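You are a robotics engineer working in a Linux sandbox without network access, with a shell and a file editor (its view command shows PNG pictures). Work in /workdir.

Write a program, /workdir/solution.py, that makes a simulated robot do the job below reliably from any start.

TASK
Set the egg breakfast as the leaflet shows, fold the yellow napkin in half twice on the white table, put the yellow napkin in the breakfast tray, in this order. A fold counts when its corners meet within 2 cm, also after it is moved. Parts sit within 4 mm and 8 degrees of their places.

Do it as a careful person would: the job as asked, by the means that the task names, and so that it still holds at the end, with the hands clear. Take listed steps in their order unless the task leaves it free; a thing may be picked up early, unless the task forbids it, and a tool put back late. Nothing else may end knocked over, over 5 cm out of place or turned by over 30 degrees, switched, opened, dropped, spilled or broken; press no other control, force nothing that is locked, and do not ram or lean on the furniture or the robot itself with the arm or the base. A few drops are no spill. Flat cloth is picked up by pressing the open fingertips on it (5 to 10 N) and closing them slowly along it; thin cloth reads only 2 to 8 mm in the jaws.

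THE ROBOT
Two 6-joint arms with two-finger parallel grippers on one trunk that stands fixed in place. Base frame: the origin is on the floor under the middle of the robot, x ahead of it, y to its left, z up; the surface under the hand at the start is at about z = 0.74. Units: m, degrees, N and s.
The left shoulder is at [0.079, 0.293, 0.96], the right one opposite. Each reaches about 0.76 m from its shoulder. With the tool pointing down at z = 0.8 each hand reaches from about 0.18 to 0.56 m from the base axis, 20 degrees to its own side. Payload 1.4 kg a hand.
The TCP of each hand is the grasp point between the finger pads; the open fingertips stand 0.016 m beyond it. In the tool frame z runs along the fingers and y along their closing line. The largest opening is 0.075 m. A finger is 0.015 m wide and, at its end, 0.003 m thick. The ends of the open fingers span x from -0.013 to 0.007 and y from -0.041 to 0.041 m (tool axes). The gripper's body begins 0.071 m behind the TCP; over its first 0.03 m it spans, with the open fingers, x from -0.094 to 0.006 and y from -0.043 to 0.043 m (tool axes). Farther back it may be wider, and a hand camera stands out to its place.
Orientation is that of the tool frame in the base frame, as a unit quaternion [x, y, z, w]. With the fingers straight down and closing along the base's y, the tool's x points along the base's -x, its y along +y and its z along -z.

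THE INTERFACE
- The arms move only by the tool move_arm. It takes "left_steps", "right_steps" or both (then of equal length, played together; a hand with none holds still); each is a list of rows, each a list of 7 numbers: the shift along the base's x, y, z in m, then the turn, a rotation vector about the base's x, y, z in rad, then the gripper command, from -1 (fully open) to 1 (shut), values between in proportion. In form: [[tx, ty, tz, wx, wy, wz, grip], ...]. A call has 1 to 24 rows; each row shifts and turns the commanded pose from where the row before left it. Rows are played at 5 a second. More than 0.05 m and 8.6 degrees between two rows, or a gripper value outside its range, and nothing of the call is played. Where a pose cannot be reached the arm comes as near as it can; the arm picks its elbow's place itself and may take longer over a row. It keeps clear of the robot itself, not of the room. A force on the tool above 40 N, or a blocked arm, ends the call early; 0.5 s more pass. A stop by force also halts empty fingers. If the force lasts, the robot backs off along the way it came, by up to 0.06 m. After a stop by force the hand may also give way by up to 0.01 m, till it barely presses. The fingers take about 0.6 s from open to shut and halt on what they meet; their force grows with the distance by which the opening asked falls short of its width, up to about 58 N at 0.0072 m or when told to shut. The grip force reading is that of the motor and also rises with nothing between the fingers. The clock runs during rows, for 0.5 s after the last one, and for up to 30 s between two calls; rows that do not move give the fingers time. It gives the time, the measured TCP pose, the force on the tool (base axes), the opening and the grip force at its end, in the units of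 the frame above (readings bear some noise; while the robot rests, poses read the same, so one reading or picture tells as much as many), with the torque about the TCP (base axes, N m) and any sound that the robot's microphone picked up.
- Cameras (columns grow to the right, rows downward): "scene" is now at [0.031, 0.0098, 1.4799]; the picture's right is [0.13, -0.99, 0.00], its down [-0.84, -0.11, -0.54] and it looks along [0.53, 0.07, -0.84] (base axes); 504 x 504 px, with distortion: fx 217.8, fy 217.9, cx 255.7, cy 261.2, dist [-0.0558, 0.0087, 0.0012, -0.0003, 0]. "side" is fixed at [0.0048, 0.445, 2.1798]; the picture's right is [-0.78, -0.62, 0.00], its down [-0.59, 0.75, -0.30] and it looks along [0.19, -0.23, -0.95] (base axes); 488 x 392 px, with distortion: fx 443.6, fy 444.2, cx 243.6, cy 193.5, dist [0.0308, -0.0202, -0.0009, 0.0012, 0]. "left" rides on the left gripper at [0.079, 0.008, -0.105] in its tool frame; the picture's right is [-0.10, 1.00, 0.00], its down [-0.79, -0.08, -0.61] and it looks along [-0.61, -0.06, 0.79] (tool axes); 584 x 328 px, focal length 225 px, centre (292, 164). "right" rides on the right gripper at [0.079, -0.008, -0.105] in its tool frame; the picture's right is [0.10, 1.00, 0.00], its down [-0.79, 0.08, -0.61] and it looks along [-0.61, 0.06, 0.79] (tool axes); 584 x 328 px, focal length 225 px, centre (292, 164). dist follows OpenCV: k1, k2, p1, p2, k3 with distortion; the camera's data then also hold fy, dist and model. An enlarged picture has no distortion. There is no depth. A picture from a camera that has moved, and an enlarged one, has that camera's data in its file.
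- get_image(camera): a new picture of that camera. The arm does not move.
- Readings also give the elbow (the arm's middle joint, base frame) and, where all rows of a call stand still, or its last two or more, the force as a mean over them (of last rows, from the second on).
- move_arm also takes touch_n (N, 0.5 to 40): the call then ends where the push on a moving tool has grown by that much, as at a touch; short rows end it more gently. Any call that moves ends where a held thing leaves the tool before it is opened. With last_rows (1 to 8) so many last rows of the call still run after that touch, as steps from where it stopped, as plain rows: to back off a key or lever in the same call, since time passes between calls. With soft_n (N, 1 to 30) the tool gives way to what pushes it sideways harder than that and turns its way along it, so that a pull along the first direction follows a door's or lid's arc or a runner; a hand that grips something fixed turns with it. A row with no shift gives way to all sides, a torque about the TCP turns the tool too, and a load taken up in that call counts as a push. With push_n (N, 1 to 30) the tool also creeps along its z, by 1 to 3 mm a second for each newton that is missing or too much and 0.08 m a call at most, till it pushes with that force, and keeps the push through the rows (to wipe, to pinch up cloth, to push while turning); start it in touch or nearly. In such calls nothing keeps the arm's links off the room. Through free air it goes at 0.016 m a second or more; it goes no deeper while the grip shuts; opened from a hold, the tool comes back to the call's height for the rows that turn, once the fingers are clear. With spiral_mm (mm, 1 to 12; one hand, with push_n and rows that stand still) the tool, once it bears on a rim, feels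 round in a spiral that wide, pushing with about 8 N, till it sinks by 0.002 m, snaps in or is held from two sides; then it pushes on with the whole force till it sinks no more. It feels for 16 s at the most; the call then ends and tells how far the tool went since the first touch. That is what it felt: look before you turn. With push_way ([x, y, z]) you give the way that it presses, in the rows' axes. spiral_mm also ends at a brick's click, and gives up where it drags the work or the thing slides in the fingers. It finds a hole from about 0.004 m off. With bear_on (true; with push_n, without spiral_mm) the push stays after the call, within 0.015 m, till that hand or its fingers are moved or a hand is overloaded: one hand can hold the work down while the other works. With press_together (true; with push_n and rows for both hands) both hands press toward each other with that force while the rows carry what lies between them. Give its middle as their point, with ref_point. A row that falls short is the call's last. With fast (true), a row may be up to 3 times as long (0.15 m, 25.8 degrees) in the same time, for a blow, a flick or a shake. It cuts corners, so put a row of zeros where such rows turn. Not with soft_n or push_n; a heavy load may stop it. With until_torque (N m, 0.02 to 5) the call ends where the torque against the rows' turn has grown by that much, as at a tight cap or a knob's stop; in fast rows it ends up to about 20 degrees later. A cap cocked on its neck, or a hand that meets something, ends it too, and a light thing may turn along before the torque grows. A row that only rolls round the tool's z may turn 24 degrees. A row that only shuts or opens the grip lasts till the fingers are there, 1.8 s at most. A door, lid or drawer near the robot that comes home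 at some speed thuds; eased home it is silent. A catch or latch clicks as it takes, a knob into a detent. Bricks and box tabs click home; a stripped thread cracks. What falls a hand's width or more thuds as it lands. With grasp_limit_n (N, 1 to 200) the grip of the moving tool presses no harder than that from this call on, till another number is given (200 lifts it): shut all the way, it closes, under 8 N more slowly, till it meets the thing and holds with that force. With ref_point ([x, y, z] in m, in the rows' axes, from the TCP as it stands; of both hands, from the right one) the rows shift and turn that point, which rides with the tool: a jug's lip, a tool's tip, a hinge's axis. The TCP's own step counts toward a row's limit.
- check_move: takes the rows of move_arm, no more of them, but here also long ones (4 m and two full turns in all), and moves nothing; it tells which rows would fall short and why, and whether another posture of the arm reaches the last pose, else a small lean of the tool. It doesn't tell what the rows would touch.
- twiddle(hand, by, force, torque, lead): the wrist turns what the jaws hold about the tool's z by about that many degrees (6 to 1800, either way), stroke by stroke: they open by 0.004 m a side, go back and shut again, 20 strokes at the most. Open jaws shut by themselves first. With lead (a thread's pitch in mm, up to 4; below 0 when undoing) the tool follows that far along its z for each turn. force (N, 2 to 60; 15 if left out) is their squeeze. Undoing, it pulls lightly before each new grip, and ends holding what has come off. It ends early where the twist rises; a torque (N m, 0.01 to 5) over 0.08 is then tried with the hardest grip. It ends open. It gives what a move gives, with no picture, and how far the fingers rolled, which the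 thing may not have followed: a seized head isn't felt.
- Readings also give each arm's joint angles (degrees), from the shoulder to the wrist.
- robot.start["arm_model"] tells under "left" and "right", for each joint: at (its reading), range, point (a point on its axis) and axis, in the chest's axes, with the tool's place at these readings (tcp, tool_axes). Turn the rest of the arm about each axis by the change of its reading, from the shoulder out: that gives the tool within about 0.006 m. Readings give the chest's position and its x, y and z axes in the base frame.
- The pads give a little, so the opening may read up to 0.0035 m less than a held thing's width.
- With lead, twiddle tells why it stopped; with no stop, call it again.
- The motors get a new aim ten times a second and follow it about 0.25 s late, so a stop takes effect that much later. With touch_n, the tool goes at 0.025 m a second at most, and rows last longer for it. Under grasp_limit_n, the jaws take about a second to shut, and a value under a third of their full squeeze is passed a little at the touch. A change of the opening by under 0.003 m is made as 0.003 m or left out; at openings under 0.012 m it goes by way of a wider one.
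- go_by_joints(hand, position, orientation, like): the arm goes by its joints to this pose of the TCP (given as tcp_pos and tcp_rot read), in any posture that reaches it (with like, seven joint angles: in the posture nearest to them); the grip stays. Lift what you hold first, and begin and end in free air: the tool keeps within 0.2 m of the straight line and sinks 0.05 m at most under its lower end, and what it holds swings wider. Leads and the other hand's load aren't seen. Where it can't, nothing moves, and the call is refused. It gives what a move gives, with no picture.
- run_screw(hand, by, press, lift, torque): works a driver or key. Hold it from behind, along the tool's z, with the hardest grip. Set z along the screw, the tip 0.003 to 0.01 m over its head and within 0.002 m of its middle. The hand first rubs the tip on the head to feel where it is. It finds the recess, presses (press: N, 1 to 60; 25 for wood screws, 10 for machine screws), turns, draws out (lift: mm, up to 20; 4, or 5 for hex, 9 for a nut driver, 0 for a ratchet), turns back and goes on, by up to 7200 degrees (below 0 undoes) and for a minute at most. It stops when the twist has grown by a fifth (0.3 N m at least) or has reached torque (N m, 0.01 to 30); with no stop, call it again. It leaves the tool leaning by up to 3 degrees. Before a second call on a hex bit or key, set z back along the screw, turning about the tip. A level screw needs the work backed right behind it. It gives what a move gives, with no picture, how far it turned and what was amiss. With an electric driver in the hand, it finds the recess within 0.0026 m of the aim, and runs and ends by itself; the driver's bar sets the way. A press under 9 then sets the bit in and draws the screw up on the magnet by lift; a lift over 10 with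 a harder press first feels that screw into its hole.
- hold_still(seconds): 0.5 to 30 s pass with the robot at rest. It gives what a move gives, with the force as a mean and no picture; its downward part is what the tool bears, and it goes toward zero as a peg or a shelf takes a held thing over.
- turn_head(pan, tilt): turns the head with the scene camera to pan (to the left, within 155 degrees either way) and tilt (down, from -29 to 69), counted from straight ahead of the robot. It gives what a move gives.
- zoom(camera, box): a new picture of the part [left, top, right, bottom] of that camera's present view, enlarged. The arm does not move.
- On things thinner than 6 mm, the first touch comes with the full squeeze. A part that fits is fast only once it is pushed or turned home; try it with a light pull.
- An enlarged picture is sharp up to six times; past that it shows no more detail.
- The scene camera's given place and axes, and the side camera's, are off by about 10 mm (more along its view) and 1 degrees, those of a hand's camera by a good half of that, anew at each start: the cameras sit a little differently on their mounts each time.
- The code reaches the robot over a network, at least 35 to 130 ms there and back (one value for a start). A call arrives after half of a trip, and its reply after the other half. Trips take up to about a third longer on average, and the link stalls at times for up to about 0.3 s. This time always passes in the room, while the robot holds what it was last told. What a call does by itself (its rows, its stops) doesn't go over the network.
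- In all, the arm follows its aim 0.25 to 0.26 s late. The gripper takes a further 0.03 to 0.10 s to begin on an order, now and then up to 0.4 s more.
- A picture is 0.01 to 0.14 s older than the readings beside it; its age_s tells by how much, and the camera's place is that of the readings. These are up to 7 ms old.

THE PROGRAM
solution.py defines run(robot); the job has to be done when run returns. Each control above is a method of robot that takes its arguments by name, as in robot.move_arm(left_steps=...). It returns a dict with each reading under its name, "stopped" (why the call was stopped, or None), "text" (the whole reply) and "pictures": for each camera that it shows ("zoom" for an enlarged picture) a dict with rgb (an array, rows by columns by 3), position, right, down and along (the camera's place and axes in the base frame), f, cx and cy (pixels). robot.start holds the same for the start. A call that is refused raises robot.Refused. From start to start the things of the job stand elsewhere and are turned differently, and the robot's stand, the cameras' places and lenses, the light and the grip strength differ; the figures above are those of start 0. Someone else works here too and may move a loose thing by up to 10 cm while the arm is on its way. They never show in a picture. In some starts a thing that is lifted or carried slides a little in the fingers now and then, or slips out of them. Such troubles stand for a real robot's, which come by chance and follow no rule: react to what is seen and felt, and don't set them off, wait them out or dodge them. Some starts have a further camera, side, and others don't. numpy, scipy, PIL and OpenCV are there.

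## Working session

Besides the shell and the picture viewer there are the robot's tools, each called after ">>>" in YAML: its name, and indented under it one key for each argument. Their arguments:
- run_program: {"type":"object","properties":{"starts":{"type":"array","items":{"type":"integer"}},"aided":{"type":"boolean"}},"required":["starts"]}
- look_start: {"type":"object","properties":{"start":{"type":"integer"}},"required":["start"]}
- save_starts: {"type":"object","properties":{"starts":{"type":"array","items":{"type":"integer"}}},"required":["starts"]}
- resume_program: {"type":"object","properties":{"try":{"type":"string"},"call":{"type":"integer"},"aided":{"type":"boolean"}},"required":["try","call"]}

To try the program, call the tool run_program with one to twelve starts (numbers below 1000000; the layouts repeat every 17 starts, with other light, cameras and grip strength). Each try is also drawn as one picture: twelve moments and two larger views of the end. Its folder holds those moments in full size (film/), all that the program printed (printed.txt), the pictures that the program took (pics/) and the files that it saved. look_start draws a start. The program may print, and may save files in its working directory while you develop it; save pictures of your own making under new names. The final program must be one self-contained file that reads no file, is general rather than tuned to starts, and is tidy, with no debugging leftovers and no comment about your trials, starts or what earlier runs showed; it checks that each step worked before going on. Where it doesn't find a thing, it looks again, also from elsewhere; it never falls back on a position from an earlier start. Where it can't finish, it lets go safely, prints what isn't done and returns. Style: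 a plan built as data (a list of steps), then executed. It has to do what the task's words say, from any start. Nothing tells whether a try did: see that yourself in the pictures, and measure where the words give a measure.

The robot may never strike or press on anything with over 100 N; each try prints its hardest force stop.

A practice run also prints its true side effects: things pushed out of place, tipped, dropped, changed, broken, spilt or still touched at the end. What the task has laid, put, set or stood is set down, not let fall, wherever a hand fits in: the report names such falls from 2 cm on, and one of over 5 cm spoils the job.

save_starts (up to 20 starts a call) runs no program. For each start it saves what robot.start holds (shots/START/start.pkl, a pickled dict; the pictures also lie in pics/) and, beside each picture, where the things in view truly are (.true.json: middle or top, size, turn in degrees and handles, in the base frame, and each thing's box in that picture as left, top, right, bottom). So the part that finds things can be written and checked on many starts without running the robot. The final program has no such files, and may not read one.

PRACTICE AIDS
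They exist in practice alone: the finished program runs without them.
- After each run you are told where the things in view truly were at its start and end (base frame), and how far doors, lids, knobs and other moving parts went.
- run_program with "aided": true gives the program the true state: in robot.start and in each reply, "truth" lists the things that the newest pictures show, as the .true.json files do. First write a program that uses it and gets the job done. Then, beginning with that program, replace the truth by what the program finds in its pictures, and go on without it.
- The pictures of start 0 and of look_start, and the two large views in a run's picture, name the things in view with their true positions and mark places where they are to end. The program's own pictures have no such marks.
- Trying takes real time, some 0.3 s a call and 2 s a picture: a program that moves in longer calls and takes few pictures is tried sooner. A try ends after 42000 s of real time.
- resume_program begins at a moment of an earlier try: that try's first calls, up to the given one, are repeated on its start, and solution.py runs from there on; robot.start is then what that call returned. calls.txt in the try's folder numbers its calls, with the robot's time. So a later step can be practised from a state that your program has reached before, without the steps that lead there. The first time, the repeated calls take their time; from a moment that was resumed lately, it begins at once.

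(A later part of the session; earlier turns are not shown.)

```bash
cd /workdir && cat src/p9c*
```

```text
# ---------------------------------------------------------------- folding the napkin

def swerve(levers, paths):
    """How far the flat napkin turns as a fingertip draws it along each of some paths.

    Points are complex numbers, and the levers run from the napkin's middle to the fingertip.
    """
    turns, gyration = 0, 0.135
    for step in np.diff(paths, axis=0):
        turns = turns + (np.conj(levers * np.exp(1j * turns)) * step).imag / (gyration ** 2 + np.abs(levers) ** 2)
    return turns


def complex_of(point):
    return point[0] + 1j * point[1]


class Bite:
    """How a corner is drawn over the table's left edge and gripped there (mm).

    These are the cloth's thickness, how far the corner juts out, and how far from the near hem the fingers take it.
    The drawing finger, which points that far below level (degrees), presses `ahead` of the near hem and `inward` along it.
    """

    def __init__(self, thickness, overhang, tail, ahead, inward, pitch=32, gain=1.0):
        self.thickness, self.overhang, self.tail = thickness * MM, overhang * MM, tail * MM
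        self.ahead, self.inward, self.pitch, self.gain = ahead * MM, inward * MM, pitch, gain

    def spot(self, corner, along):
        return on_table(corner + self.ahead * np.cross(along, Z) - self.inward * along, self.thickness)


SHEET, STRIP, PACKET = Bite(2, 26, 21, 60, 52, gain=1.07), Bite(4, 28, 36, 55, 50), Bite(8, 36, 12, 48, 48, pitch=40)


class Folder:
    """Folds the napkin and lays it in the tray.

    Cloth is taken by its faces: the left hand grips what has been drawn over the table's left edge, and the right hand
    grips the hem that the left hand has raised.  Corners are counted anticlockwise from the far right one.
    """
    SAIL = unit([0.16, 0.12, 0.26])
    APEX, TIGHT, APEX2, RELEASE = 0.177, 1.0, 0.176, 0

    def __init__(self, cell):
        self.cell, self.body, self.belief, self.hands = cell, cell.body, cell.belief, Hands(cell)
        self.left, self.right = self.body.arms
        self.width, self.length, self.yaw = None, None, 90 * DEG

    # ---- seeing

    def outline(self, arm=None, height=MM, around=None):
        """The napkin as a hand or, with no arm, the head sees it; the head looks to the left of the tray by default."""
        if arm:
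            return Outline(self.belief.look(arm, around), self.cell.whites[arm.side], height)
        y = self.belief.tray[1, 3]
        picture = self.belief.look(None, box(0.18, 0.75, y + 0.08, y + 0.62) if around is None else around)
        for arm in self.body.arms:
            for centre, radius in zip(*arm.spheres(arm.pose, arm.gap)):
                picture.block(np.tile(centre, (3, 1)), radius * picture.scale(centre))
        return Outline(picture, self.cell.whites['scene'], height)

    def survey(self, height=MM, yaw=0.0):
        """The napkin's outline and corners, seen with the arms out of the way, and with the head turned if need be."""
        self.cell.park(*self.body.arms)
        for pan in (None, 25, 0):
            if pan is not None:
                self.body.turn_head(pan, 57)
            with suppress(Trouble):
                outline = self.outline(None, height, None if pan is None else box(0.18, 0.8, -0.3, 0.65))
                return outline, outline.square(yaw)
        raise Trouble('the napkin is not to be seen')

    def measure(self):
        """The corners of the flat napkin, of which the tray may hide the first."""
        corners = self.survey()[1]
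        corners[0] = corners[1] + corners[3] - corners[2]
        self.width, self.length = map(norm, sides(corners))
        if abs(norm(corners[2] - corners[0]) - norm(corners[3] - corners[1])) > 0.06 or min(self.width, self.length) < 0.3:
            raise Trouble('the napkin does not lie flat')
        return corners

    def folded(self, width, length, height, yaw=0.0):
        """The corners of the napkin, which should have been folded to about this size."""
        corners = self.survey(height, yaw)[1]
        if np.abs(np.linalg.norm(sides(corners), axis=1) - [width, length]).max() > 0.045:
            raise Trouble('the fold has not come out square')
        return corners

    def corner(self, arm, near, ways, reach):
        """A corner on the table as a hand or the head sees it, or where it is expected if it is hidden."""
        with suppress(Trouble):
            return on_table(self.outline(arm, 2 * MM).corner(near, ways, reach))
        return near

    def jutting(self, near, along, bite):
        """The corner by the table's edge as if it didn't droop, seen from the left hand straight above the edge."""
        arm, edge = self.left, self.cell.left
        self.cell.travel({arm: self.hands.posture(arm, on_table(near) + np.array([66, -14, 57]) * MM, slanted(-47, 40), (15, 25, 10))},
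                         {arm: OPEN})
        outline = self.outline(arm, bite.thickness / 2)
        (x, y), close = outline.points[:, :2].T, outline.around(near, 0.07)
        hem = outline.outermost(close & (np.abs(y - min(edge, near[1]) + 13 * MM) < 9 * MM), np.cross(Z, along))
        tip = outline.outermost(close & (np.abs(x - hem[0] - 0.02) < 0.02), Y)
        return on_table(hem + along * (tip[1] + 0.08 * max(tip[1] - edge, 0) - hem[1]) / along[1])

    def holds(self, arm):
        return 0.3 * MM < arm.gap < 14 * MM

    def insist(self, *arms):
        if not all(map(self.holds, arms)):
            raise Trouble('the napkin has slipped out')

    # ---- moving it over the table

    def free(self):
        """Draws the napkin out from under the tray if that stands on it, while the right hand lifts the tray's rim."""
        for _ in range(3):
            corners = self.measure()
            hem = corners[0] + np.linspace(0, 1, 30)[:, None] * (corners[3] - corners[0])
            gap = (np.abs(apply(inv(self.belief.tray), hem)[:, :2]) - TRAY.HALF).max(1).min()
            if gap > 3 * MM:
                return
            rim, spot = self.lift_rim(), on_table(corners.mean(0) + 0.11 * Y, SHEET.thickness)
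            try:
                self.haul([spot, spot + (18 * MM - gap) * Y])
            finally:
                self.lower_rim(rim)
            self.cell.find_tray()
        raise Trouble('the tray stands on the napkin')

    def lift_rim(self):
        """Tips the tray a little by its left wall.  Returns the tool's pose for setting it down."""
        arm, tray, opening = self.right, self.belief.tray, 35 * MM
        out = tray[:3, 0] * np.sign(tray[1, 0])
        ahead = np.cross(out, Z)
        rim = tray[:3, 3] + (TRAY.HALF[0] - TRAY.WALL / 2) * out - 0.01 * ahead + 11 * MM * Z
        T = self.hands.posture(arm, rim, pointing(heading(ahead), 20 * DEG), (5, 40, 2), [0.06 * Z], opening=opening, room=2 * MM)
        self.cell.travel({arm: shifted(T, 0.06 * Z)}, {arm: opening})
        self.body.move({arm: arm.line(shifted(T, 0.025 * Z), 0.07)}, rest=1)
        self.body.settle({arm: arm.target}, MM, 2)
        self.body.move({arm: arm.line(T, 0.05)}, rest=1)
        self.body.grip(arm, 0, 4)
        self.body.grip(arm, 0, 2)
        if abs(arm.gap - TRAY.WALL) < 6 * MM:
            tipped = nudge(np.r_[0, 0, 0, 3.6 * DEG * ahead], tray[:3, 3] - TRAY.HALF[0] * out) @ T
            self.body.move({arm: arm.line(tipped, 0.04)}, rest=2, free=False, pushes=[2 * Z])
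        return T

    def lower_rim(self, T):
        arm = self.right
        self.body.move({arm: arm.line(T, 0.04)}, rest=1, free=False)
        self.body.grip(arm, 35 * MM, 3)
        self.body.move({arm: arm.line(shifted(T, 0.06 * Z), 0.07)}, free=False)
        self.cell.park(*self.body.arms)

    def haul(self, points):
        wish = pointing(heading(points[len(points) // 2] - self.left.base))
        self.hands.drag(self.left, points, wish, (25, 15, 60), 7)

    @property
    def nearest(self):
        """How near to the robot the left hand can grip at the table's edge."""
        return 0.345 if self.cell.left < 0.388 else 0.325

    def bring(self):
        """Draws the flat napkin to where both hands can take its near hem.  Returns its corners."""
        for attempt in range(4):
            corners = self.measure()
            spot = complex_of(SHEET.spot(corners[2], unit(sides(corners)[0])))
            path = spot + np.linspace(0, 1j, 12) * (self.cell.left + SHEET.overhang - corners[2, 1]) / SHEET.gain
            later = path[-1] + (complex_of(corners.T) - spot) * np.exp(1j * swerve(spot - complex_of(corners.mean(0)), path))
            misses = [(self.nearest - later[2].real) / (6 * MM), (0.316 - later[3].real) / (6 * MM), (later[2].real - 0.38) / 0.02,
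                      abs(np.angle(later[1] - later[2]) + 3 * DEG) / (7 * DEG)]
            if max(misses) < 1 + 0.8 * attempt:
                return corners
            self.haul(self.course(corners))
        raise Trouble('the napkin cannot be brought within reach')

    def course(self, corners):
        """The fingertip's way that brings the flat napkin beside the table's edge, and turns it square as it trails."""
        corner, left, far = map(complex_of, (corners[2], *sides(corners)))
        u, v, bulge = (grid.ravel() for grid in np.meshgrid(*[np.linspace(0.1, 0.9, 12)] * 2, np.linspace(-0.16, 0.16, 5)))
        spots, levers = corner - u * left + v * far, (0.5 - u) * left + (v - 0.5) * far
        goal = np.clip(corner.real, self.nearest, 0.36) + 1j * (self.cell.left - 0.02)
        shares, turns = np.linspace(0, 1, 25)[:, None], 4 * DEG - np.angle(far)
        for _ in range(2):
            ways = goal + (spots - corner) * np.exp(1j * turns) - spots
            paths = spots + shares * ways * (1 + 4j * bulge * (1 - shares))
            turns = swerve(levers, paths)
        lacks = [np.abs(turns + np.angle(far) - 4 * DEG) / (4 * DEG), np.abs(bulge) / 0.12,
                 (paths.imag.max(0) - self.cell.left + 0.023) / 0.002, (max(self.cell.near + 0.03, 0.265) - paths.real.min(0)) / 0.005,
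                 (0.07 - (np.conj(levers) * ways).real / np.abs(ways)) / 0.05,
                 (np.abs(paths - complex_of(self.left.base)).max(0) - 0.5) / 0.04]
        best = paths[::4, (np.maximum(lacks, 0) ** 2).sum(0).argmin()]
        return [np.array([point.real, point.imag, TABLE + SHEET.thickness]) for point in best]

    # ---- taking it at the table's edge

    def by_edge(self, x):
        """Gives the open left hand's pose at the table's edge, for a height of the lower fingertip and a share of the way out."""
        point, out = np.array([x, self.cell.left + 9 * MM, TABLE + 6 * MM]), np.array([-0.03, 0.05, 0])
        R = self.hands.posture(self.left, point, slanted(-47, 27), (15, 25, 10), [out - 0.015 * Z, out + 0.06 * Z], opening=OPEN)[:3, :3]
        return lambda height, share=0.0: opened(held_at(on_table(point + share * out, height), R, END), OPEN)

    def reach_under(self, at, height):
        """Brings the open left hand down beside the table, and near to its edge."""
        arm = self.left
        self.cell.travel({arm: at(0.03, 1)}, {arm: OPEN})
        self.body.move(through({arm: [arm.target, at(height, 1), at(height, 0.4)]}, 0.08), rest=1)
        self.body.settle({arm: arm.target}, 2 * MM, 1)

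    def find_edges(self):
        """Sees where the table ends beside the napkin, and has the left hand feel exactly where that is."""
        outline, corners = self.survey()
        start, white = on_table(corners[2] + 0.02 * X - 0.02 * Y), self.cell.whites['scene']
        self.cell.left = table_edge(outline.picture, white, start, Y, 0.35 * X)
        self.cell.near = -table_edge(outline.picture, white, start, -X, -0.35 * Y)
        self.cell.backdrop.pose[0, 3] = max(self.cell.backdrop.pose[0, 3], corners[:, 0].max() + 0.02)
        arm, at = self.left, self.by_edge(self.nearest + 0.035)
        self.reach_under(at, -0.02)
        self.hands.touch(arm, at(-0.02), Y, self.cell.left, 3)
        self.body.move(through({arm: [arm.pose, at(-0.02, 1), at(0.03, 1)]}, 0.08), free=False)

    def present(self, corner, along, bite):
        """Draws the cloth until a corner juts over the table's edge, and returns where that corner is.

        The near hem runs `along` to the corner.
        """
        for attempt in range(5):
            lack = self.cell.left + bite.overhang - corner[1]
            if abs(lack) > (4 + attempt) * MM:
                spot = bite.spot(corner, along)
                points = [spot, spot + lack / bite.gain * Y]
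                corner = corner + bite.gain * self.hands.drag(self.left, points, slanted(-48, bite.pitch), (15, 25, 10), 4.5)
            elif attempt:
                return corner
            corner = self.jutting(corner, along, bite)
        raise Trouble("the napkin cannot be drawn over the table's edge")

    def grip(self, corner, bite):
        """Raises the lower finger under the jutting cloth, and shuts the upper one on it.  Tells whether that holds it."""
        arm, at, low = self.left, self.by_edge(corner[0] + bite.tail), -bite.overhang - 8 * MM
        self.reach_under(at, low)
        for gap in np.array([5, 10, 15]) * MM:
            under = against(at(low), OPEN, Y, self.cell.left + gap)
            up = shifted(under, (6 * MM - low) * Z)
            self.body.move({arm: arm.line(under, 0.05) + [under] + arm.line(up, 0.05, under)}, rest=1, free=False)
            if up[2, 3] - arm.pose[2, 3] < 14 * MM:
                openings, shut = np.linspace(OPEN, 0, 7), opened(shifted(up, 2 * MM * Z), -OPEN)
                self.body.move({arm: [opened(shut, opening) for opening in openings[1:]]}, {arm: openings}, rest=3, free=False)
                if self.holds(arm):
                    return True
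                break
        self.body.grip(arm, 0.05, 2)
        self.hands.draw({arm: [0.03 * Y, 0.045 * Y + 0.08 * Z]})
        return False

    def take(self, find, bite):
        """Takes the cloth with the left hand by the third of the corners that `find` gives.  Returns where they all lay then."""
        for _ in range(3):
            corners = on_table(find())
            with suppress(Trouble):
                corner = self.present(corners[2], unit(corners[2] - corners[3]), bite)
                if self.grip(corner, bite):
                    return corners + corner - corners[2]
        raise Trouble('the napkin cannot be gripped')

    # ---- the first fold

    def fold_once(self):
        """Hangs the napkin from its near corners, lays its free half out towards the robot, and brings the held half back on it."""
        corner, other = self.take(self.bring, SHEET)[2:]
        other = self.corner(None, other, (-X, -Y), 0.08)
        along, hold = unit(corner - other), flat(fingertips(self.left.pose) - corner)
        insets, tail = {self.left: -hold @ along}, hold @ np.cross(along, Z)
        self.raise_hem(other, insets[self.left])
        insets[self.right] = self.straddle(other)
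        Drape(self, insets, tail).fold()

    def raise_hem(self, corner, inset):
        """Lifts the left hand until the near hem rises steeply from its other corner."""
        arm, start = self.left, fingertips(self.left.pose)
        way = corner + (self.width - inset) * self.SAIL - start
        self.hands.glide([{arm: (start + [across, across, up] * way, slanted(-48, 27 + 28 * up), (15, 20, 25))}
                          for across, up in ((0.06, 0.25), (0.4, 0.7), (1, 1))], 0.09, rest=2)
        self.insist(arm)

    def straddle(self, corner):
        """Grips the rising hem with the right hand, and returns about how far from its corner."""
        arm, opening, wish = self.right, 0.07, slanted(heading(self.SAIL) / DEG + 3, 36, 0)
        for up in np.array([42, 58, 74]) * MM:
            self.cell.park(arm)
            corner = self.corner(None, corner, (level(-140 * DEG),), 0.06)
            point = corner + np.array([8.2, 29.5, 33]) * MM + (up - 45 * MM) * self.SAIL + 22 * MM * wish[:, 2]
            T = self.hands.posture(arm, point, wish, (10, 10, 8), [-0.05 * wish[:, 2]], opening=opening)
            before = shifted(T, -0.05 * T[:3, 2])
            self.cell.travel({arm: before}, {arm: opening})
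            self.body.settle({arm: before}, 1.5 * MM, 2)
            self.body.move({arm: arm.line(T, 0.05)}, rest=1, free=False)
            self.body.play({arm: [arm.aim] * 6}, {arm: [0.05, 0.03, 0.015, 0]}, grasp_limit_n=200)
            if self.holds(arm):
                return up - 5 * MM
            self.body.grip(arm, opening, 2)
            self.body.move({arm: arm.line(before, 0.06)}, free=False)
        raise Trouble("the napkin's second corner cannot be gripped")

    # ---- the second fold

    def fold_again(self):
        """Turns the strip's left end over, and lays it on the right end."""
        corner, other = self.take(lambda: self.folded(self.width, self.length / 2, 2 * MM), STRIP)[2:]
        arm, other = self.left, self.corner(None, other, (-X, -Y), 0.06)
        along, start = unit(corner - other), on_table(fingertips(arm.pose))
        ahead = np.cross(along, Z)
        hold = (start - corner) @ ahead * ahead - (start - corner) @ along * along
        span = norm(other + hold - start)

        def key(back, height, turned):
            point = other + hold + back * along + height * Z
            return {arm: (point, rot((36 + 109 * turned) * DEG * ahead) @ slanted(-45, 0), (15, 20, 25))}

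        self.hands.glide([key(0.97 * span, 0.04, 0.1), key(0.78 * span, 0.115, 0.3), key(0.48 * span, self.APEX2, 0.55),
                          key(0.087, 0.16, 0.68), key(0.048, 0.125, 0.8), key(0.017, 0.075, 0.95)], 0.085, rest=1)
        self.insist(arm)
        other = self.corner(arm, other, (-ahead, -along), 0.03)
        self.hands.glide([key(0.003, 0.042, 1)], 0.06, rest=1)
        self.hands.glide([key(0, 0.026, 1), key(0, 0.016, 1)], 0.04, rest=1)
        out = unit(-along - 0.35 * ahead)
        self.body.play({arm: [arm.aim] * 3}, {arm: [14 * MM]})
        self.hands.draw({arm: [0.01 * out + 0.005 * Z, 0.036 * out + 0.007 * Z, 0.045 * out + 0.06 * Z]})

    # ---- into the tray

    def turn_packet(self):
        """Turns the packet until its loose corners point over the table's edge.  Returns its corners, those third."""
        goal = -20 * DEG
        for attempt in range(4):
            corners = self.folded(self.width / 2, self.length / 2, 3 * MM, self.yaw)
            lack = goal - heading(corners[0] - corners[2]) - 45 * DEG
            if abs(lack) < (15 + 5 * attempt) * DEG:
                return corners
            self.hands.twirl(self.left, on_table(corners.mean(0), PACKET.thickness), lack)
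            self.yaw = goal
        raise Trouble('the folded napkin cannot be turned')

    def put_in_tray(self):
        """Lifts the packet by its four loose corners, and lays it on the tray's bed from the opposite corner on."""
        corners, arm, tray = self.take(self.turn_packet, PACKET), self.left, self.belief.tray
        start, way, diagonal = fingertips(arm.target), unit(corners[0] - corners[2]), np.hypot(self.width, self.length) / 2
        hang, skew = diagonal - (start - corners[2]) @ way, wrap(heading(arm.target[:3, 2]) - heading(way)) / DEG
        across = level(wrap(4 * heading(tray[:3, 0])) / 4 - 45 * DEG)
        far = apply(tray, TRAY.BED) + (diagonal / 2 - 0.004) * across

        def key(point, way, pitch=45):
            return {arm: (point, rot(heading(way) * Z) @ rot(pitch * DEG * Y) @ slanted(skew, 0), (40, 12, 15))}

        def over(back, height):
            return key(far - back * across + height * Z, across)

        self.hands.glide([key(start + out * way + up * Z, way, pitch) for out, up, pitch in
                          ((0.005, 0.04, 32), (0.04, 0.125, 42), (0.1, hang + 0.005, 45), (0.12, hang + 0.05, 45))], 0.09, rest=2)
        self.insist(arm)
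        back = next((back for back in np.arange(0.004, 0.07, 0.005) if arm.margin(held_at(
            far - back * across + (hang + 0.03) * Z, slanted(heading(far - arm.base) / DEG, 12), END)) > 6 * DEG), 0.07)
        halfway = on_table((start + 0.12 * way + far - back * across) / 2, hang + 0.055)
        self.hands.glide([key(halfway, way + across), over(back, hang + 0.03)], 0.12, rest=3)
        self.hands.glide([over(back, hang - 0.005), over(max(back + 0.025, 0.042), hang - 0.035), over(0.107, hang - 0.095),
                          over(hang - 0.049, 0.07), over(hang - 0.012, 0.034), over(hang, 0.018)], 0.06, rest=1)
        self.insist(arm)
        self.body.move({arm: [opened(arm.target, opening * MM) for opening in (4, 8, 8)]}, {arm: [18 * MM]}, free=False)
        self.hands.draw({arm: [-0.012 * across + 0.006 * Z, -0.03 * across + 0.016 * Z, -0.04 * across + 0.07 * Z]})

    def check_tray(self):
        """Looks whether the folded napkin lies within the tray's bed."""
        self.cell.park(*self.body.arms)
        tray = self.belief.tray
        outline = self.outline(None, 0.015, apply(tray, box(-0.17, 0.17, -0.22, 0.15, 0, 0.02)))
        if np.abs(apply(inv(tray), outline.points) - TRAY.BED)[:, :2].max() > TRAY.HALF[0] + 0.015:
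            raise Trouble('the napkin does not lie within the tray')

    def let_go(self):
        """Lowers what the hands still hold to the table, lets go of it and clears the hands away."""
        arms = [arm for arm in self.body.arms if arm.opening == 0 and self.holds(arm)]
        with suppress(Trouble):
            if arms:
                self.hands.draw({arm: [min(0, TABLE + 0.03 - fingertips(arm.target)[2]) * Z] for arm in arms})
                self.hands.open(arms, 0.03)
                self.hands.draw({arm: [0.06 * Z - 0.04 * arm.target[:3, 2]] for arm in arms})
        self.cell.park(*self.body.arms)


class Drape:
    """The first fold, from when both hands hold the near hem, each some way in from its corner.

    Places count from the middle of the lane's near end: `ahead` along it, and `left` across it.
    """

    def __init__(self, folder, insets, tail):
        self.folder, self.hands, self.insets = folder, folder.hands, insets
        self.arms = left, right = folder.body.arms
        self.tails = {left: tail, right: 0.02}
        edge, tray = folder.cell.left, apply(folder.belief.tray, TRAY.HALF[0] * np.array([X, -X]))[:, 1].max()
        self.yaw, self.back = (4 * DEG, 0.045) if edge > 0.448 else (0.0, 0.065)
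        self.ahead, self.left = level(self.yaw), level(self.yaw + np.pi / 2)
        middle = np.array([0.365, np.clip(tray + folder.width / 2 + 0.02, edge - 0.208, edge - 0.19), TABLE])
        self.corners = {arm: middle + arm.sign * folder.width / 2 * self.left for arm in self.arms}
        self.hem = unit(fingertips(left.target) - fingertips(right.target))
        self.skew = np.arcsin(self.hem @ right.target[:3, 2]) / DEG + 4

    def key(self, ahead, height, pitches):
        """Both hands that far ahead of the lower corners and above them, and pitched down by so many degrees."""
        left, right = self.arms
        wishes = {left: (rot(pitches[0] * DEG * Y) @ slanted(-48, 27), (15, 20, 25)),
                  right: (rot(pitches[1] * DEG * Y) @ slanted(self.skew, 0), (45, 6, 20))}
        return {arm: (self.corners[arm] + ahead * self.ahead + height * Z - arm.sign * (self.insets[arm] - MM) * self.left,
                      rot(self.yaw * Z) @ wish, leeway) for arm, (wish, leeway) in wishes.items()}

    def hang(self, height):
        """Lifts the napkin clear of the table, keeping the hem just slack."""
        left, right = self.arms
        top = self.key(-self.back, height, (36, 25))
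        starts, ends = (np.array(points) for points in ([fingertips(arm.target) for arm in self.arms], [top[arm][0] for arm in self.arms]))
        keys = []
        for share, up in ((0.12, 0.16), (0.35, 0.42), (0.6, 0.68), (0.82, 0.88)):
            hem = rot(share * between(self.hem, self.left)) @ self.hem
            middle = starts.mean(0) + [share * up, share, up] * (ends - starts).mean(0)
            half = ((1 - share) * norm(starts[0] - starts[1]) + share * norm(ends[0] - ends[1]) - 6 * MM) / 2
            ahead = unit(np.cross(hem, Z))
            frame = np.c_[ahead, hem, np.cross(ahead, hem)] @ rot((90 - 65 * share) * DEG * Y)
            keys.append({left: (middle + half * hem, blend(left.target, pose(rotation=top[left][1]), share)[:3, :3], top[left][2]),
                         right: (middle - half * hem, frame @ slanted(self.skew, 0), top[right][2])})
        self.hands.glide(keys + [top], 0.11, rest=3)
        self.folder.insist(*self.arms)

    def see_inset(self, arm):
        """Sees how far the hanging napkin sticks out beside the fingers, on their camera's side."""
        with suppress(Trouble):
            x, y, _ = self.folder.outline(arm).in_tool(arm.pose, 12 * MM).T
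            seen = x[(np.abs(y - 2 * MM) < 0.01) & (x < 0.1)].max(initial=0) - 6 * MM
            self.insets[arm] = np.clip(seen, self.insets[arm] - 0.012, self.insets[arm] + 0.012)

    def see_corners(self, by_hand, reach):
        for arm in self.arms:
            self.corners[arm] = self.folder.corner(arm if by_hand else None, self.corners[arm], (-self.ahead, arm.sign * self.left), reach)

    def fold(self):
        (left, right), key, glide = self.arms, self.key, self.hands.glide
        hang, apex, tail = self.folder.length - 0.02, self.folder.APEX, 0.02
        self.hang(hang + 0.02)
        self.see_inset(right)
        glide([key(0.01 - self.back, hang - 0.005, (36, 25)), key(0.085 - self.back, hang - 0.04, (40, 25)),
               key(0.125, hang - 0.075, (40, 20)), key(0.165, 0.22, (40, 18)),
               key(self.folder.length / 2 + 0.015, apex, (40, 15))], 0.08)
        self.see_corners(False, 0.06)
        glide([key(tail + 0.115, apex - 0.01, (36, 15)), key(tail + 0.052, 0.115, (25, 20)), key(tail + 0.023, 0.07, (14, 28))], 0.07, rest=1)
        self.folder.insist(*self.arms)
        self.see_corners(True, 0.03)
        self.corners[left] = self.corners[left] + (self.tails[left] - tail + 9 * MM) * self.ahead + 3 * MM * self.left
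        self.corners[right] = self.corners[right] + 3.5 * MM * self.ahead
        glide([key(tail + 0.006, 0.04, (4, 36))], 0.05, rest=1)
        glide([key(tail, 0.021, (0, 40)), key(tail, 0.012, (0, 40))], 0.04, rest=1)
        self.release()

    def release(self):
        """Draws the fingers out from the corners."""
        left, right = self.arms
        if self.folder.RELEASE:
            self.hands.open(self.arms, 18 * MM)
            outs = {left: 0.036 * unit(self.left - 0.3 * self.ahead), right: 0.05 * unit(-self.left - 0.6 * self.ahead)}
            return self.hands.draw({arm: [out + 0.008 * Z, 1.2 * out + 0.06 * Z] for arm, out in outs.items()})
        for arm, up in ((right, 0.014), (left, 0.008)):
            self.hands.open([arm], 18 * MM)
            out = -unit(flat(arm.target[:3, 2]))
            self.hands.draw({arm: [0.034 * out + up * Z, 0.042 * out + 0.06 * Z]})
```

```bash
cd /workdir && cat src/p4* src/p5*
```

```text
# ---------------------------------------------------------------- the robot

OPEN = 75 * MM
TIP = 16 * MM * Z


class Arm:
    """One arm's kinematics and readings, and the aim that its soft joints need to reach a pose."""
    UPPER, FORE, WRIST, HAND = 0.264, np.array([0.245, 0, 0.06]), 0.074, np.array([0.044, 0, 0.1664])
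    FLANGE = np.array([[0, 0, 1.0], [0, 1, 0], [-1, 0, 0]])
    LOW, HIGH = np.radians([[-140, -85, 24, -86, -86, -115], [140, 114, 165, 86, 86, 115]])
    FRICTION = np.radians([0.3, 0.85, 0.6, 0.5, 0.35, 0.4])
    STIFFNESS = np.array([80, 80, 80, 10, 10, 10])
    SHELL = MM * np.array([[-44, 0, -125, 38], [86, -8, -114, 17], [60, -8, -110, 8], [35, -8, -105, 8]] +
                          [[x, y, -91, 20] for x in (-12, -44, -76) for y in (-36, 0, 36)])
    FINGER = MM * np.array([[5, 1.5, 14, 2], [-3, 1.5, 14, 2], [4, 3, 3, 3.5], [-12, 3, 4, 3.5], [2, 4, -10, 5],
                            [-12, 4, -10, 5], [-26, 4, -10, 5], [-1, 8, -26, 8], [-22, 8, -26, 8], [-42, 7, -27, 7],
                            [-5, 12, -48, 12], [-32, 12, -48, 12], [-62, 11, -49, 11], [-80, 11, -62, 11]])
    BACKLASH = np.radians([0.18, 0, 0, 0.05, 0.07, 0.1])

    def __init__(self, side, start):
        self.side, self.sign = side, 1 if side == 'left' else -1
        self.base = np.array(start['chest position']) + [0.06, 0.3 * self.sign, 0]
        self.errors = np.zeros(15)
        self.read(start)
        self.aim, self.goal, self.way, self.opening = self.forward(self.q), self.q, np.zeros(6), OPEN
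        self.load = None
        self.lag = np.c_[np.zeros(6), self.FRICTION]
        self.doubt = np.array([np.diag([f, f / 4]) ** 2 for f in self.FRICTION])
        self.mount = inv(self.aim) @ Picture.placed(start['pictures'][side])

    def read(self, reply):
        turn = Rotation.from_quat(reply[self.side + '_tcp_rot']).as_matrix()
        self.q = self.inverse(pose(reply[self.side + '_tcp_pos'], turn))
        self.gap = reply[self.side + '_finger_gap']
        self.force = np.array(reply[self.side + '_wrist_force'])

    def links(self, q):
        """The places of the elbow, of the wrist's two joints and of its motor, and the tool's pose."""
        plane = rot(q[0] * Z)
        elbow = self.base + plane @ (0.02 * X + self.UPPER * rot(q[1] * Y) @ Z)
        knuckle = elbow + plane @ rot((q[1] + q[2] - np.pi / 2) * Y) @ self.FORE
        hand = plane @ rot((q[1] + q[2] + q[3] - np.pi / 2) * Y)
        wrist = knuckle + self.WRIST * hand[:, 0]
        R = hand @ rot(q[4] * Z) @ rot(q[5] * X) @ self.FLANGE
        return elbow, knuckle, wrist, wrist + 0.065 * hand[:, 2], pose(wrist + R @ self.HAND, R)

    def forward(self, q):
        return self.links(q)[-1]

    def spheres(self, T, opening):
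        """Centres and radii of spheres that make up the arm with its tool at T, the fingers last."""
        elbow, knuckle, wrist, motor, _ = self.links(self.inverse(T))
        shares = np.linspace(0, 1, 7)[:, None]
        crook = elbow + 0.3 * rot(0.5 * unit(np.cross(knuckle - elbow, elbow - self.base))) @ (knuckle - elbow)
        links = np.vstack([self.base + shares * (elbow - self.base), crook + shares * (knuckle - crook), wrist, motor])
        radii = np.array([60, 45, 40, 40, 40, 48, 55, 52, 46, 40, 40, 40, 42, 44, 42, 44]) * MM
        hand = np.vstack([self.SHELL * [1, -self.sign, 1, 1]] +
                         [(self.FINGER + [0, opening / 2, 0, 0]) * [1, side, 1, 1] for side in (-1, 1)])
        return np.vstack([links, apply(T, hand[:, :3])]), np.r_[radii, hand[:, 3]]

    def guard(self, T):
        """How far the arm stays from the room that the robot keeps free round its deck, mast and shoulder."""
        centres, radii = self.spheres(T, OPEN)
        radii[[13, 17]] += 10 * MM
        radii[-2 * len(self.FINGER):] += 12 * MM
        centres, radii = centres[9:], radii[9:]
        deck = outside(centres, [-1, -0.427, 0.788], [0.16, 0.427, 0.848])
        mast = np.hypot(centres[:, 0] + 0.038, centres[:, 1]) - 0.02
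        shoulder = np.linalg.norm(np.maximum(centres - self.base, [-1, -1, 0]), axis=1) - 0.056
        return float((np.min([deck, mast, shoulder], axis=0) - radii).min())

    def inverse(self, T):
        """The joint angles for a pose; beyond the arm's reach the elbow is under its limit."""
        wrist = apply(T, -self.HAND) - self.base
        swing = heading(wrist)
        M = rot(-swing * Z) @ T[:3, :3] @ self.FLANGE.T
        pitch = np.arctan2(-M[2, 0], M[0, 0])
        out = np.hypot(wrist[0], wrist[1]) - 0.02 - self.WRIST * np.cos(pitch)
        up = wrist[2] + self.WRIST * np.sin(pitch)
        fore = norm(self.FORE)
        cosine = (out ** 2 + up ** 2 - self.UPPER ** 2 - fore ** 2) / (2 * self.UPPER * fore)
        bend = np.arccos(max(cosine, -1)) if cosine < 1 else -np.sqrt(2 * cosine - 2)
        shoulder = np.arctan2(out, up) - np.arctan2(fore * np.sin(bend), self.UPPER + fore * np.cos(bend))
        elbow = bend + np.arctan2(self.FORE[2], self.FORE[0])
        return np.array([swing, shoulder, elbow, wrap(pitch + np.pi / 2 - shoulder - elbow),
                         np.arcsin(np.clip(M[1, 0], -1, 1)), np.arctan2(-M[1, 2], M[1, 1])])

    def slip(self, q, errors):
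        """How far the links stand from the motors' angles: by a fixed offset and by their weight."""
        upper, fore, hand = np.sin(q[1]), np.sin(q[1] + q[2] - 0.24), np.sin(q[1] + q[2] + q[3])
        return errors[:6] + np.r_[0, errors[6:9] * [upper + 0.6 * fore, fore + 0.4 * hand, hand], 0, 0]

    def true(self, q, errors):
        """Where the tool truly is at these motor angles, given the errors of the joints and the base."""
        return nudge(errors[9:], self.base) @ self.forward(q + self.slip(q, errors) - self.way * self.BACKLASH)

    @property
    def pose(self):
        return self.true(self.q, self.errors)

    @property
    def target(self):
        """The true pose that the tool was last sent to."""
        return self.true(self.goal, self.errors)

    def joints(self, T):
        """The motor angles that bring the tool truly to a pose."""
        q = self.inverse(inv(nudge(self.errors[9:], self.base)) @ T)
        return q - self.slip(q - self.errors[:6], self.errors) + self.way * self.BACKLASH

    def margin(self, T):
        """How far the joints stay from their limits at a pose; below zero it is out of reach."""
        q = self.joints(T)
        return float(np.minimum(q - self.LOW, self.HIGH - q).min())

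    def slack(self, T):
        """How much farther out than a pose the arm could reach."""
        q = self.joints(T)
        fore, offset = norm(self.FORE), np.arctan2(self.FORE[2], self.FORE[0])
        most, now = (np.sqrt(self.UPPER ** 2 + fore ** 2 + 2 * self.UPPER * fore * np.cos(elbow - offset))
                     for elbow in (self.LOW[2], q[2]))
        return most - now

    def line(self, T, speed=0.12, start=None):
        """Poses, one for each row, that ease along the straight line to T."""
        start = self.target if start is None else start
        step = motion(T @ inv(start), start[:3, 3])
        return [blend(start, T, s) for s in eased(max(norm(step[:3]), 0.25 * norm(step[3:])), speed)]

    def sweep(self, T, speed=0.18, rise=0.0, start=None):
        """Poses that ease to T by an even turn of all joints, with the shoulder raised on the way."""
        start = self.target if start is None else start
        a, b = self.inverse(start), self.inverse(T)
        length = max(norm(T[:3, 3] - start[:3, 3]), np.abs((b - a) * [0.45, 0.4, 0.35, 0.25, 0.25, 0.25]).max())
        return [self.forward(a + s * (b - a) - rise * (1 - (2 * s - 1) ** 4) * np.eye(6)[1])
                for s in eased(length + 0.6 * rise, speed)]

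    def aim_at(self, T, push):
        """The pose to command: each joint is aimed past its goal by as much as it trails."""
        step = self.joints(T) - self.goal
        self.way = np.where(np.abs(step) > 0.04 * DEG, np.sign(step), self.way)
        self.goal = np.where(np.abs(step) > 0.04 * DEG, self.joints(T), self.goal)
        return self.forward(self.goal + self.lag[:, 0] + self.way * self.lag[:, 1] + self.give(self.goal, push))

    def give(self, q, push):
        """How far the joints give way when the fingertips exert a push."""
        if not push.any():
            return np.zeros(6)
        tips = np.array([apply(self.forward(q + step), TIP) for step in 1e-5 * np.eye(7, 6)])
        return (tips[:6] - tips[6]) / 1e-5 @ push / self.STIFFNESS

    def learn(self, before):
        """Updates the joints' lags after a free move from the angles `before`."""
        trailing = self.inverse(self.aim) - self.q
        travel = norm(self.q - before)
        for j, way in enumerate(self.way):
            self.doubt[j] += np.diag([0.3, 0.15]) ** 2 * self.FRICTION[j] ** 2 * (0.05 + min(travel, 1))
            h = np.array([1, way])
            noise = 0.06 * DEG if way else self.FRICTION[j]
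            gain = self.doubt[j] @ h / (h @ self.doubt[j] @ h + noise ** 2)
            self.lag[j] += gain * (trailing[j] - h @ self.lag[j])
            self.doubt[j] -= np.outer(gain, h @ self.doubt[j])
        self.lag[:, 1] = np.clip(self.lag[:, 1], 0.3 * self.FRICTION, 2.5 * self.FRICTION)

    def lose_track(self):
        """Guesses the command after the robot has changed it by itself."""
        self.goal = self.q
        self.aim = self.forward(self.q + self.way * self.lag[:, 1])
        self.lag[:, 0] = 0
        self.doubt[:, 0, 0] += (2 * self.FRICTION) ** 2


def eased(length, speed):
    """The shares of a way that are done after each row, with a soft start and end."""
    n = max(1, int(np.ceil(5 * length / speed + min(2.0, length / (3 * MM)) - 1)))
    rates = np.minimum(np.minimum(np.arange(n) + 1, n - np.arange(n)), 2.5)
    return np.cumsum(rates) / rates.sum()


def grip_command(opening):
    return float(np.clip(1 - 2 * opening / OPEN, -1, 1))


class Body:
    """Both arms and the cameras."""

    def __init__(self, robot):
        self.robot = robot
        self.left, self.right = self.arms = [Arm(side, robot.start) for side in ('left', 'right')]
        self.lenses = dict(robot.start['pictures'])

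    def call(self, control, **arguments):
        reply = getattr(self.robot, control)(**arguments)
        for arm in self.arms:
            arm.read(reply)
        return reply

    def play(self, aims, openings=None, **options):
        """Commands the aims, a list of poses for each arm, row by row.  Returns the last reply."""
        rows = {arm: [] for arm in aims}
        for k in range(max(map(len, aims.values()))):
            steps = {}
            for arm, path in aims.items():
                aim = path[min(k, len(path) - 1)]
                steps[arm], arm.aim = motion(aim @ inv(arm.aim), arm.aim[:3, 3]), aim
                if openings and arm in openings:
                    arm.opening = openings[arm][min(k, len(openings[arm]) - 1)]
            parts = 1 + int(max(max(norm(s[:3]) / 0.049, norm(s[3:]) / (8.4 * DEG)) for s in steps.values()))
            for arm, step in steps.items():
                rows[arm] += [[*(step / parts).tolist(), grip_command(arm.opening)]] * parts
        count = len(next(iter(rows.values())))
        size = int(np.ceil(count / np.ceil(count / 24)))
        for k in range(0, count, size):
            reply = self.call('move_arm', **{arm.side + '_steps': r[k:k + size] for arm, r in rows.items()}, **options)
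            short = "robot's body" in reply['text']
            if reply['stopped'] or short:
                break
        if reply['stopped'] or short:
            for arm in aims:
                arm.lose_track()
        if short:
            raise Trouble('an arm came too near the robot itself')
        return reply

    def move(self, paths, openings=None, rest=0, free=True, pushes=(0 * Z,), **options):
        """Takes the tools along true poses, with a push for each row if given.

        Only a move through free air teaches the joints' lags.
        """
        before = {arm: arm.q for arm in paths}
        for arm, path in paths.items():
            if arm.margin(path[-1]) < -1.5 * DEG:
                raise Trouble(f'the {arm.side} arm cannot reach there')
        aims = {arm: [arm.aim_at(T, pushes[min(k, len(pushes) - 1)]) for k, T in enumerate(path + path[-1:] * rest)]
                for arm, path in paths.items()}
        reply = self.play(aims, openings, **options)
        if reply['stopped'] and free:
            raise Trouble('a move was stopped: ' + str(reply['stopped']))
        for arm in paths:
            if free:
                arm.learn(before[arm])
        return reply

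    def settle(self, targets, within=0.6 * MM, tries=4):
        """Corrects the tools until they rest at their targets."""
        for _ in range(tries):
            off = {arm: T for arm, T in targets.items() if norm(arm.pose[:3, 3] - T[:3, 3]) > within}
            if not off:
                break
            for arm in off:
                arm.goal = arm.q
            self.move({arm: [T] for arm, T in off.items()}, rest=1)

    def adjust(self, arm, T, speed=0.05, **options):
        """Takes a tool from where it has come to rest to a pose nearby."""
        arm.goal = arm.q
        return self.move({arm: arm.line(T, speed)}, rest=1, **options)

    def grip(self, arm, opening, rows=1, **options):
        """Changes the opening evenly over so many rows."""
        openings = np.linspace(min(arm.opening, OPEN), opening, rows + 1)[1:]
        return self.play({arm: [arm.aim] * rows}, {arm: openings}, **options)

    def picture(self, camera, box=None):
        """The camera's whole picture, or an enlarged part of it."""
        if box is None:
            return Picture(self.robot.get_image(camera=camera)['pictures'][camera])
        return Picture(self.robot.zoom(camera=camera, box=[int(round(v)) for v in box])['pictures']['zoom'])

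    def turn_head(self, pan, tilt):
        self.call('turn_head', pan=pan, tilt=tilt)
        self.lenses['scene'] = self.robot.get_image(camera='scene')['pictures']['scene']

# ---------------------------------------------------------------- calibration

class Belief:
    """A Kalman filter over the tray's pose and the errors of the cameras' mounts and of the arms."""
    SCENE, TRAY = slice(0, 6), slice(6, 9)
    JOINTS, MOUNT = {'left': slice(9, 24), 'right': slice(30, 45)}, {'left': slice(24, 30), 'right': slice(45, 51)}

    def __init__(self, body):
        self.body = body
        joints, sag = np.radians([0.6, 0.5, 0.6, 2.5, 1.6, 3]), np.radians([0.3, 0.3, 0.3])
        base, mount = np.r_[[12 * MM] * 3, [0.4 * DEG] * 3], np.r_[4 * MM, 4 * MM, 8 * MM, [0.45 * DEG] * 3]
        scene = np.r_[7 * MM, 7 * MM, 15 * MM, [0.8 * DEG] * 3]
        self.P = np.diag(np.r_[scene, np.zeros(3), np.tile(np.r_[joints, sag, base, mount], 2)] ** 2)
        self.x = np.zeros(len(self.P))
        for arm in body.arms:
            self.x[self.JOINTS[arm.side]][6:9] = np.radians([0.35, 0, 0.45])
            middle = pose([0.4, 0.3 * arm.sign, 0.85], pointing(0))
            self.pin(arm, arm.inverse(middle), lambda T: T[:3, 3] - middle[:3, 3], 2.5 * MM)

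    def pin(self, arm, q, miss, noise):
        """Learns that miss, a function of the tool's true pose at the motor angles q, is about zero."""
        def value(x):
            return np.atleast_1d(miss(arm.true(q, x[self.JOINTS[arm.side]])))

        H = np.array([value(self.x + step) - value(self.x) for step in 1e-5 * np.eye(len(self.x))]).T / 1e-5
        self.update(H, H @ self.P @ H.T + noise ** 2 * np.eye(len(H)), -value(self.x), 0)

    def feel(self, arm, spot, normal, offset):
        """Learns that a spot of the tool rests on the plane with that normal and offset."""
        base = slice(self.JOINTS[arm.side].start + 9, self.JOINTS[arm.side].start + 12)
        self.P[base, base] += np.outer(normal, normal) * (4 * MM) ** 2
        self.pin(arm, arm.q, lambda T: apply(T, spot) @ normal - offset, 0.5 * MM)

    def update(self, H, before, change, after):
        """Takes in that the quantities H @ x, with a covariance `before`, have changed and now have another."""
        gain = self.P @ H.T @ np.linalg.inv(before)
        self.x += gain @ change
        self.P -= gain @ (before - after) @ gain.T
        for arm in self.body.arms:
            arm.errors = self.x[self.JOINTS[arm.side]].copy()

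    @property
    def tray(self):
        return self.tray_at(self.x)

    def tray_at(self, x):
        east, north, turn = x[self.TRAY]
        return pose([east, north, TABLE], rot(turn * Z))

    def put_tray(self, T, shift=8 * MM, turn=3 * DEG):
        """Forgets where the tray was, and takes T as the new guess."""
        self.x[self.TRAY] = T[0, 3], T[1, 3], heading(T[:, 0])
        self.P[self.TRAY], self.P[:, self.TRAY] = 0, 0
        self.P[self.TRAY, self.TRAY] = np.diag([shift, shift, turn]) ** 2

    def loosen_tray(self, by):
        """Allows for the tray having been nudged."""
        self.P[self.TRAY, self.TRAY] += np.diag([by, by, by / 0.2]) ** 2

    def mount(self, arm, x):
        return arm.mount @ nudge(x[self.MOUNT[arm.side]], np.zeros(3))

    def camera(self, arm, x):
        """The true pose of an arm's camera or, with no arm, of the scene camera."""
        if arm is None:
            return Picture.placed(self.body.lenses['scene']) @ nudge(x[self.SCENE], np.zeros(3))
        return arm.true(arm.q, x[self.JOINTS[arm.side]]) @ self.mount(arm, x)

    def look(self, arm=None, around=None):
        """A picture with its true pose: the whole view, or one enlarged to hold the points `around`."""
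        name = arm.side if arm else 'scene'
        lens, camera = self.body.lenses[name], self.camera(arm, self.x)
        picture = self.body.picture(name, None if around is None else frame(lens, apply(inv(camera), around)))
        picture.pose = camera
        if arm:
            for hull in Fingers(arm.gap).hulls():
                picture.block(apply(arm.pose, hull), 3 * picture.f / lens['f'])
        return picture

    def observe(self, camera, relative, slack, fitted, least):
        """Learns from a good fit of a shape whose pose in the camera's frame is relative(x)."""
        T = camera @ relative(self.x)
        steps = 1e-5 * np.eye(len(self.x))
        H = np.array([motion(camera @ relative(self.x + step) @ inv(T), T[:3, 3]) for step in steps]).T / 1e-5
        S = H @ self.P @ H.T + slack
        fit = fitted(T, S)
        if fit.support < least or fit.count < 20 or fit.strain > 60:
            return None
        self.update(H, S, fit.x, np.linalg.inv(fit.information / 4 + np.linalg.inv(S)))
        return fit

    def see_tray(self, arm, pictures, within, load=(), search=False):
        """Learns from the tray's edges, which lie `within` some distance of where they should, or have to be searched for."""
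        def fitted(T, doubt):
            fits = [Fit(Laden(load), pictures, T, doubt, within)]
            if search and fits[0].support < 0.75:
                ways, turns = ((X, Y), (0, -4, 4)) if arm else ((X, Y, 2.5 * unit(pictures[0].eye - T[:3, 3])), (0, -1, 1))
                fits.append(seek(pictures[0], Laden(load), T, doubt, T[:3, 3], 2 * within, ways, np.outer(turns, DEG * Z)))
            return max(fits, key=lambda fit: fit.support)

        slack = spread(1.8 * MM, 0.3 * DEG) if arm else spread(0.6 * MM, 0.15 * DEG)
        return self.observe(pictures[0].pose, lambda x: inv(self.camera(arm, x)) @ self.tray_at(x), slack, fitted, 0.3)

    def see_fingers(self, arm, picture):
        """Learns from the fingers' outline how the hand's camera is mounted."""
        blocked, picture.blocked = picture.blocked, np.zeros_like(picture.blocked)
        ways = (picture.pose[:3, :3] * [1, 1, 2]).T
        fit = self.observe(picture.pose, lambda x: inv(self.mount(arm, x)), spread(0.3 * MM, 0.1 * DEG),
                           lambda T, doubt: seek(picture, Fingers(arm.gap), T, doubt, T[:3, 3], 14 * MM, ways), 0.65)
        if fit:
            self.P[self.MOUNT[arm.side]] = self.P[:, self.MOUNT[arm.side]] = 0
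        picture.pose, picture.blocked = self.camera(arm, self.x), blocked
        return fit


def frame(lens, points):
    """The box of a camera's picture, in its own proportions, that holds points of the camera's frame."""
    size = np.array(lens['rgb'].shape[1::-1], float)
    pixels = points[:, :2] / np.maximum(points[:, 2:], 0.02) * lens['f'] + [lens['cx'], lens['cy']]
    low, high = np.clip(pixels.min(0), 0, size), np.clip(pixels.max(0), 0, size)
    half = size * max(((high - low) / size).max(), 1 / 6) / 2
    middle = np.clip((low + high) / 2, half, size - half)
    return np.r_[middle - half, middle + half]
```

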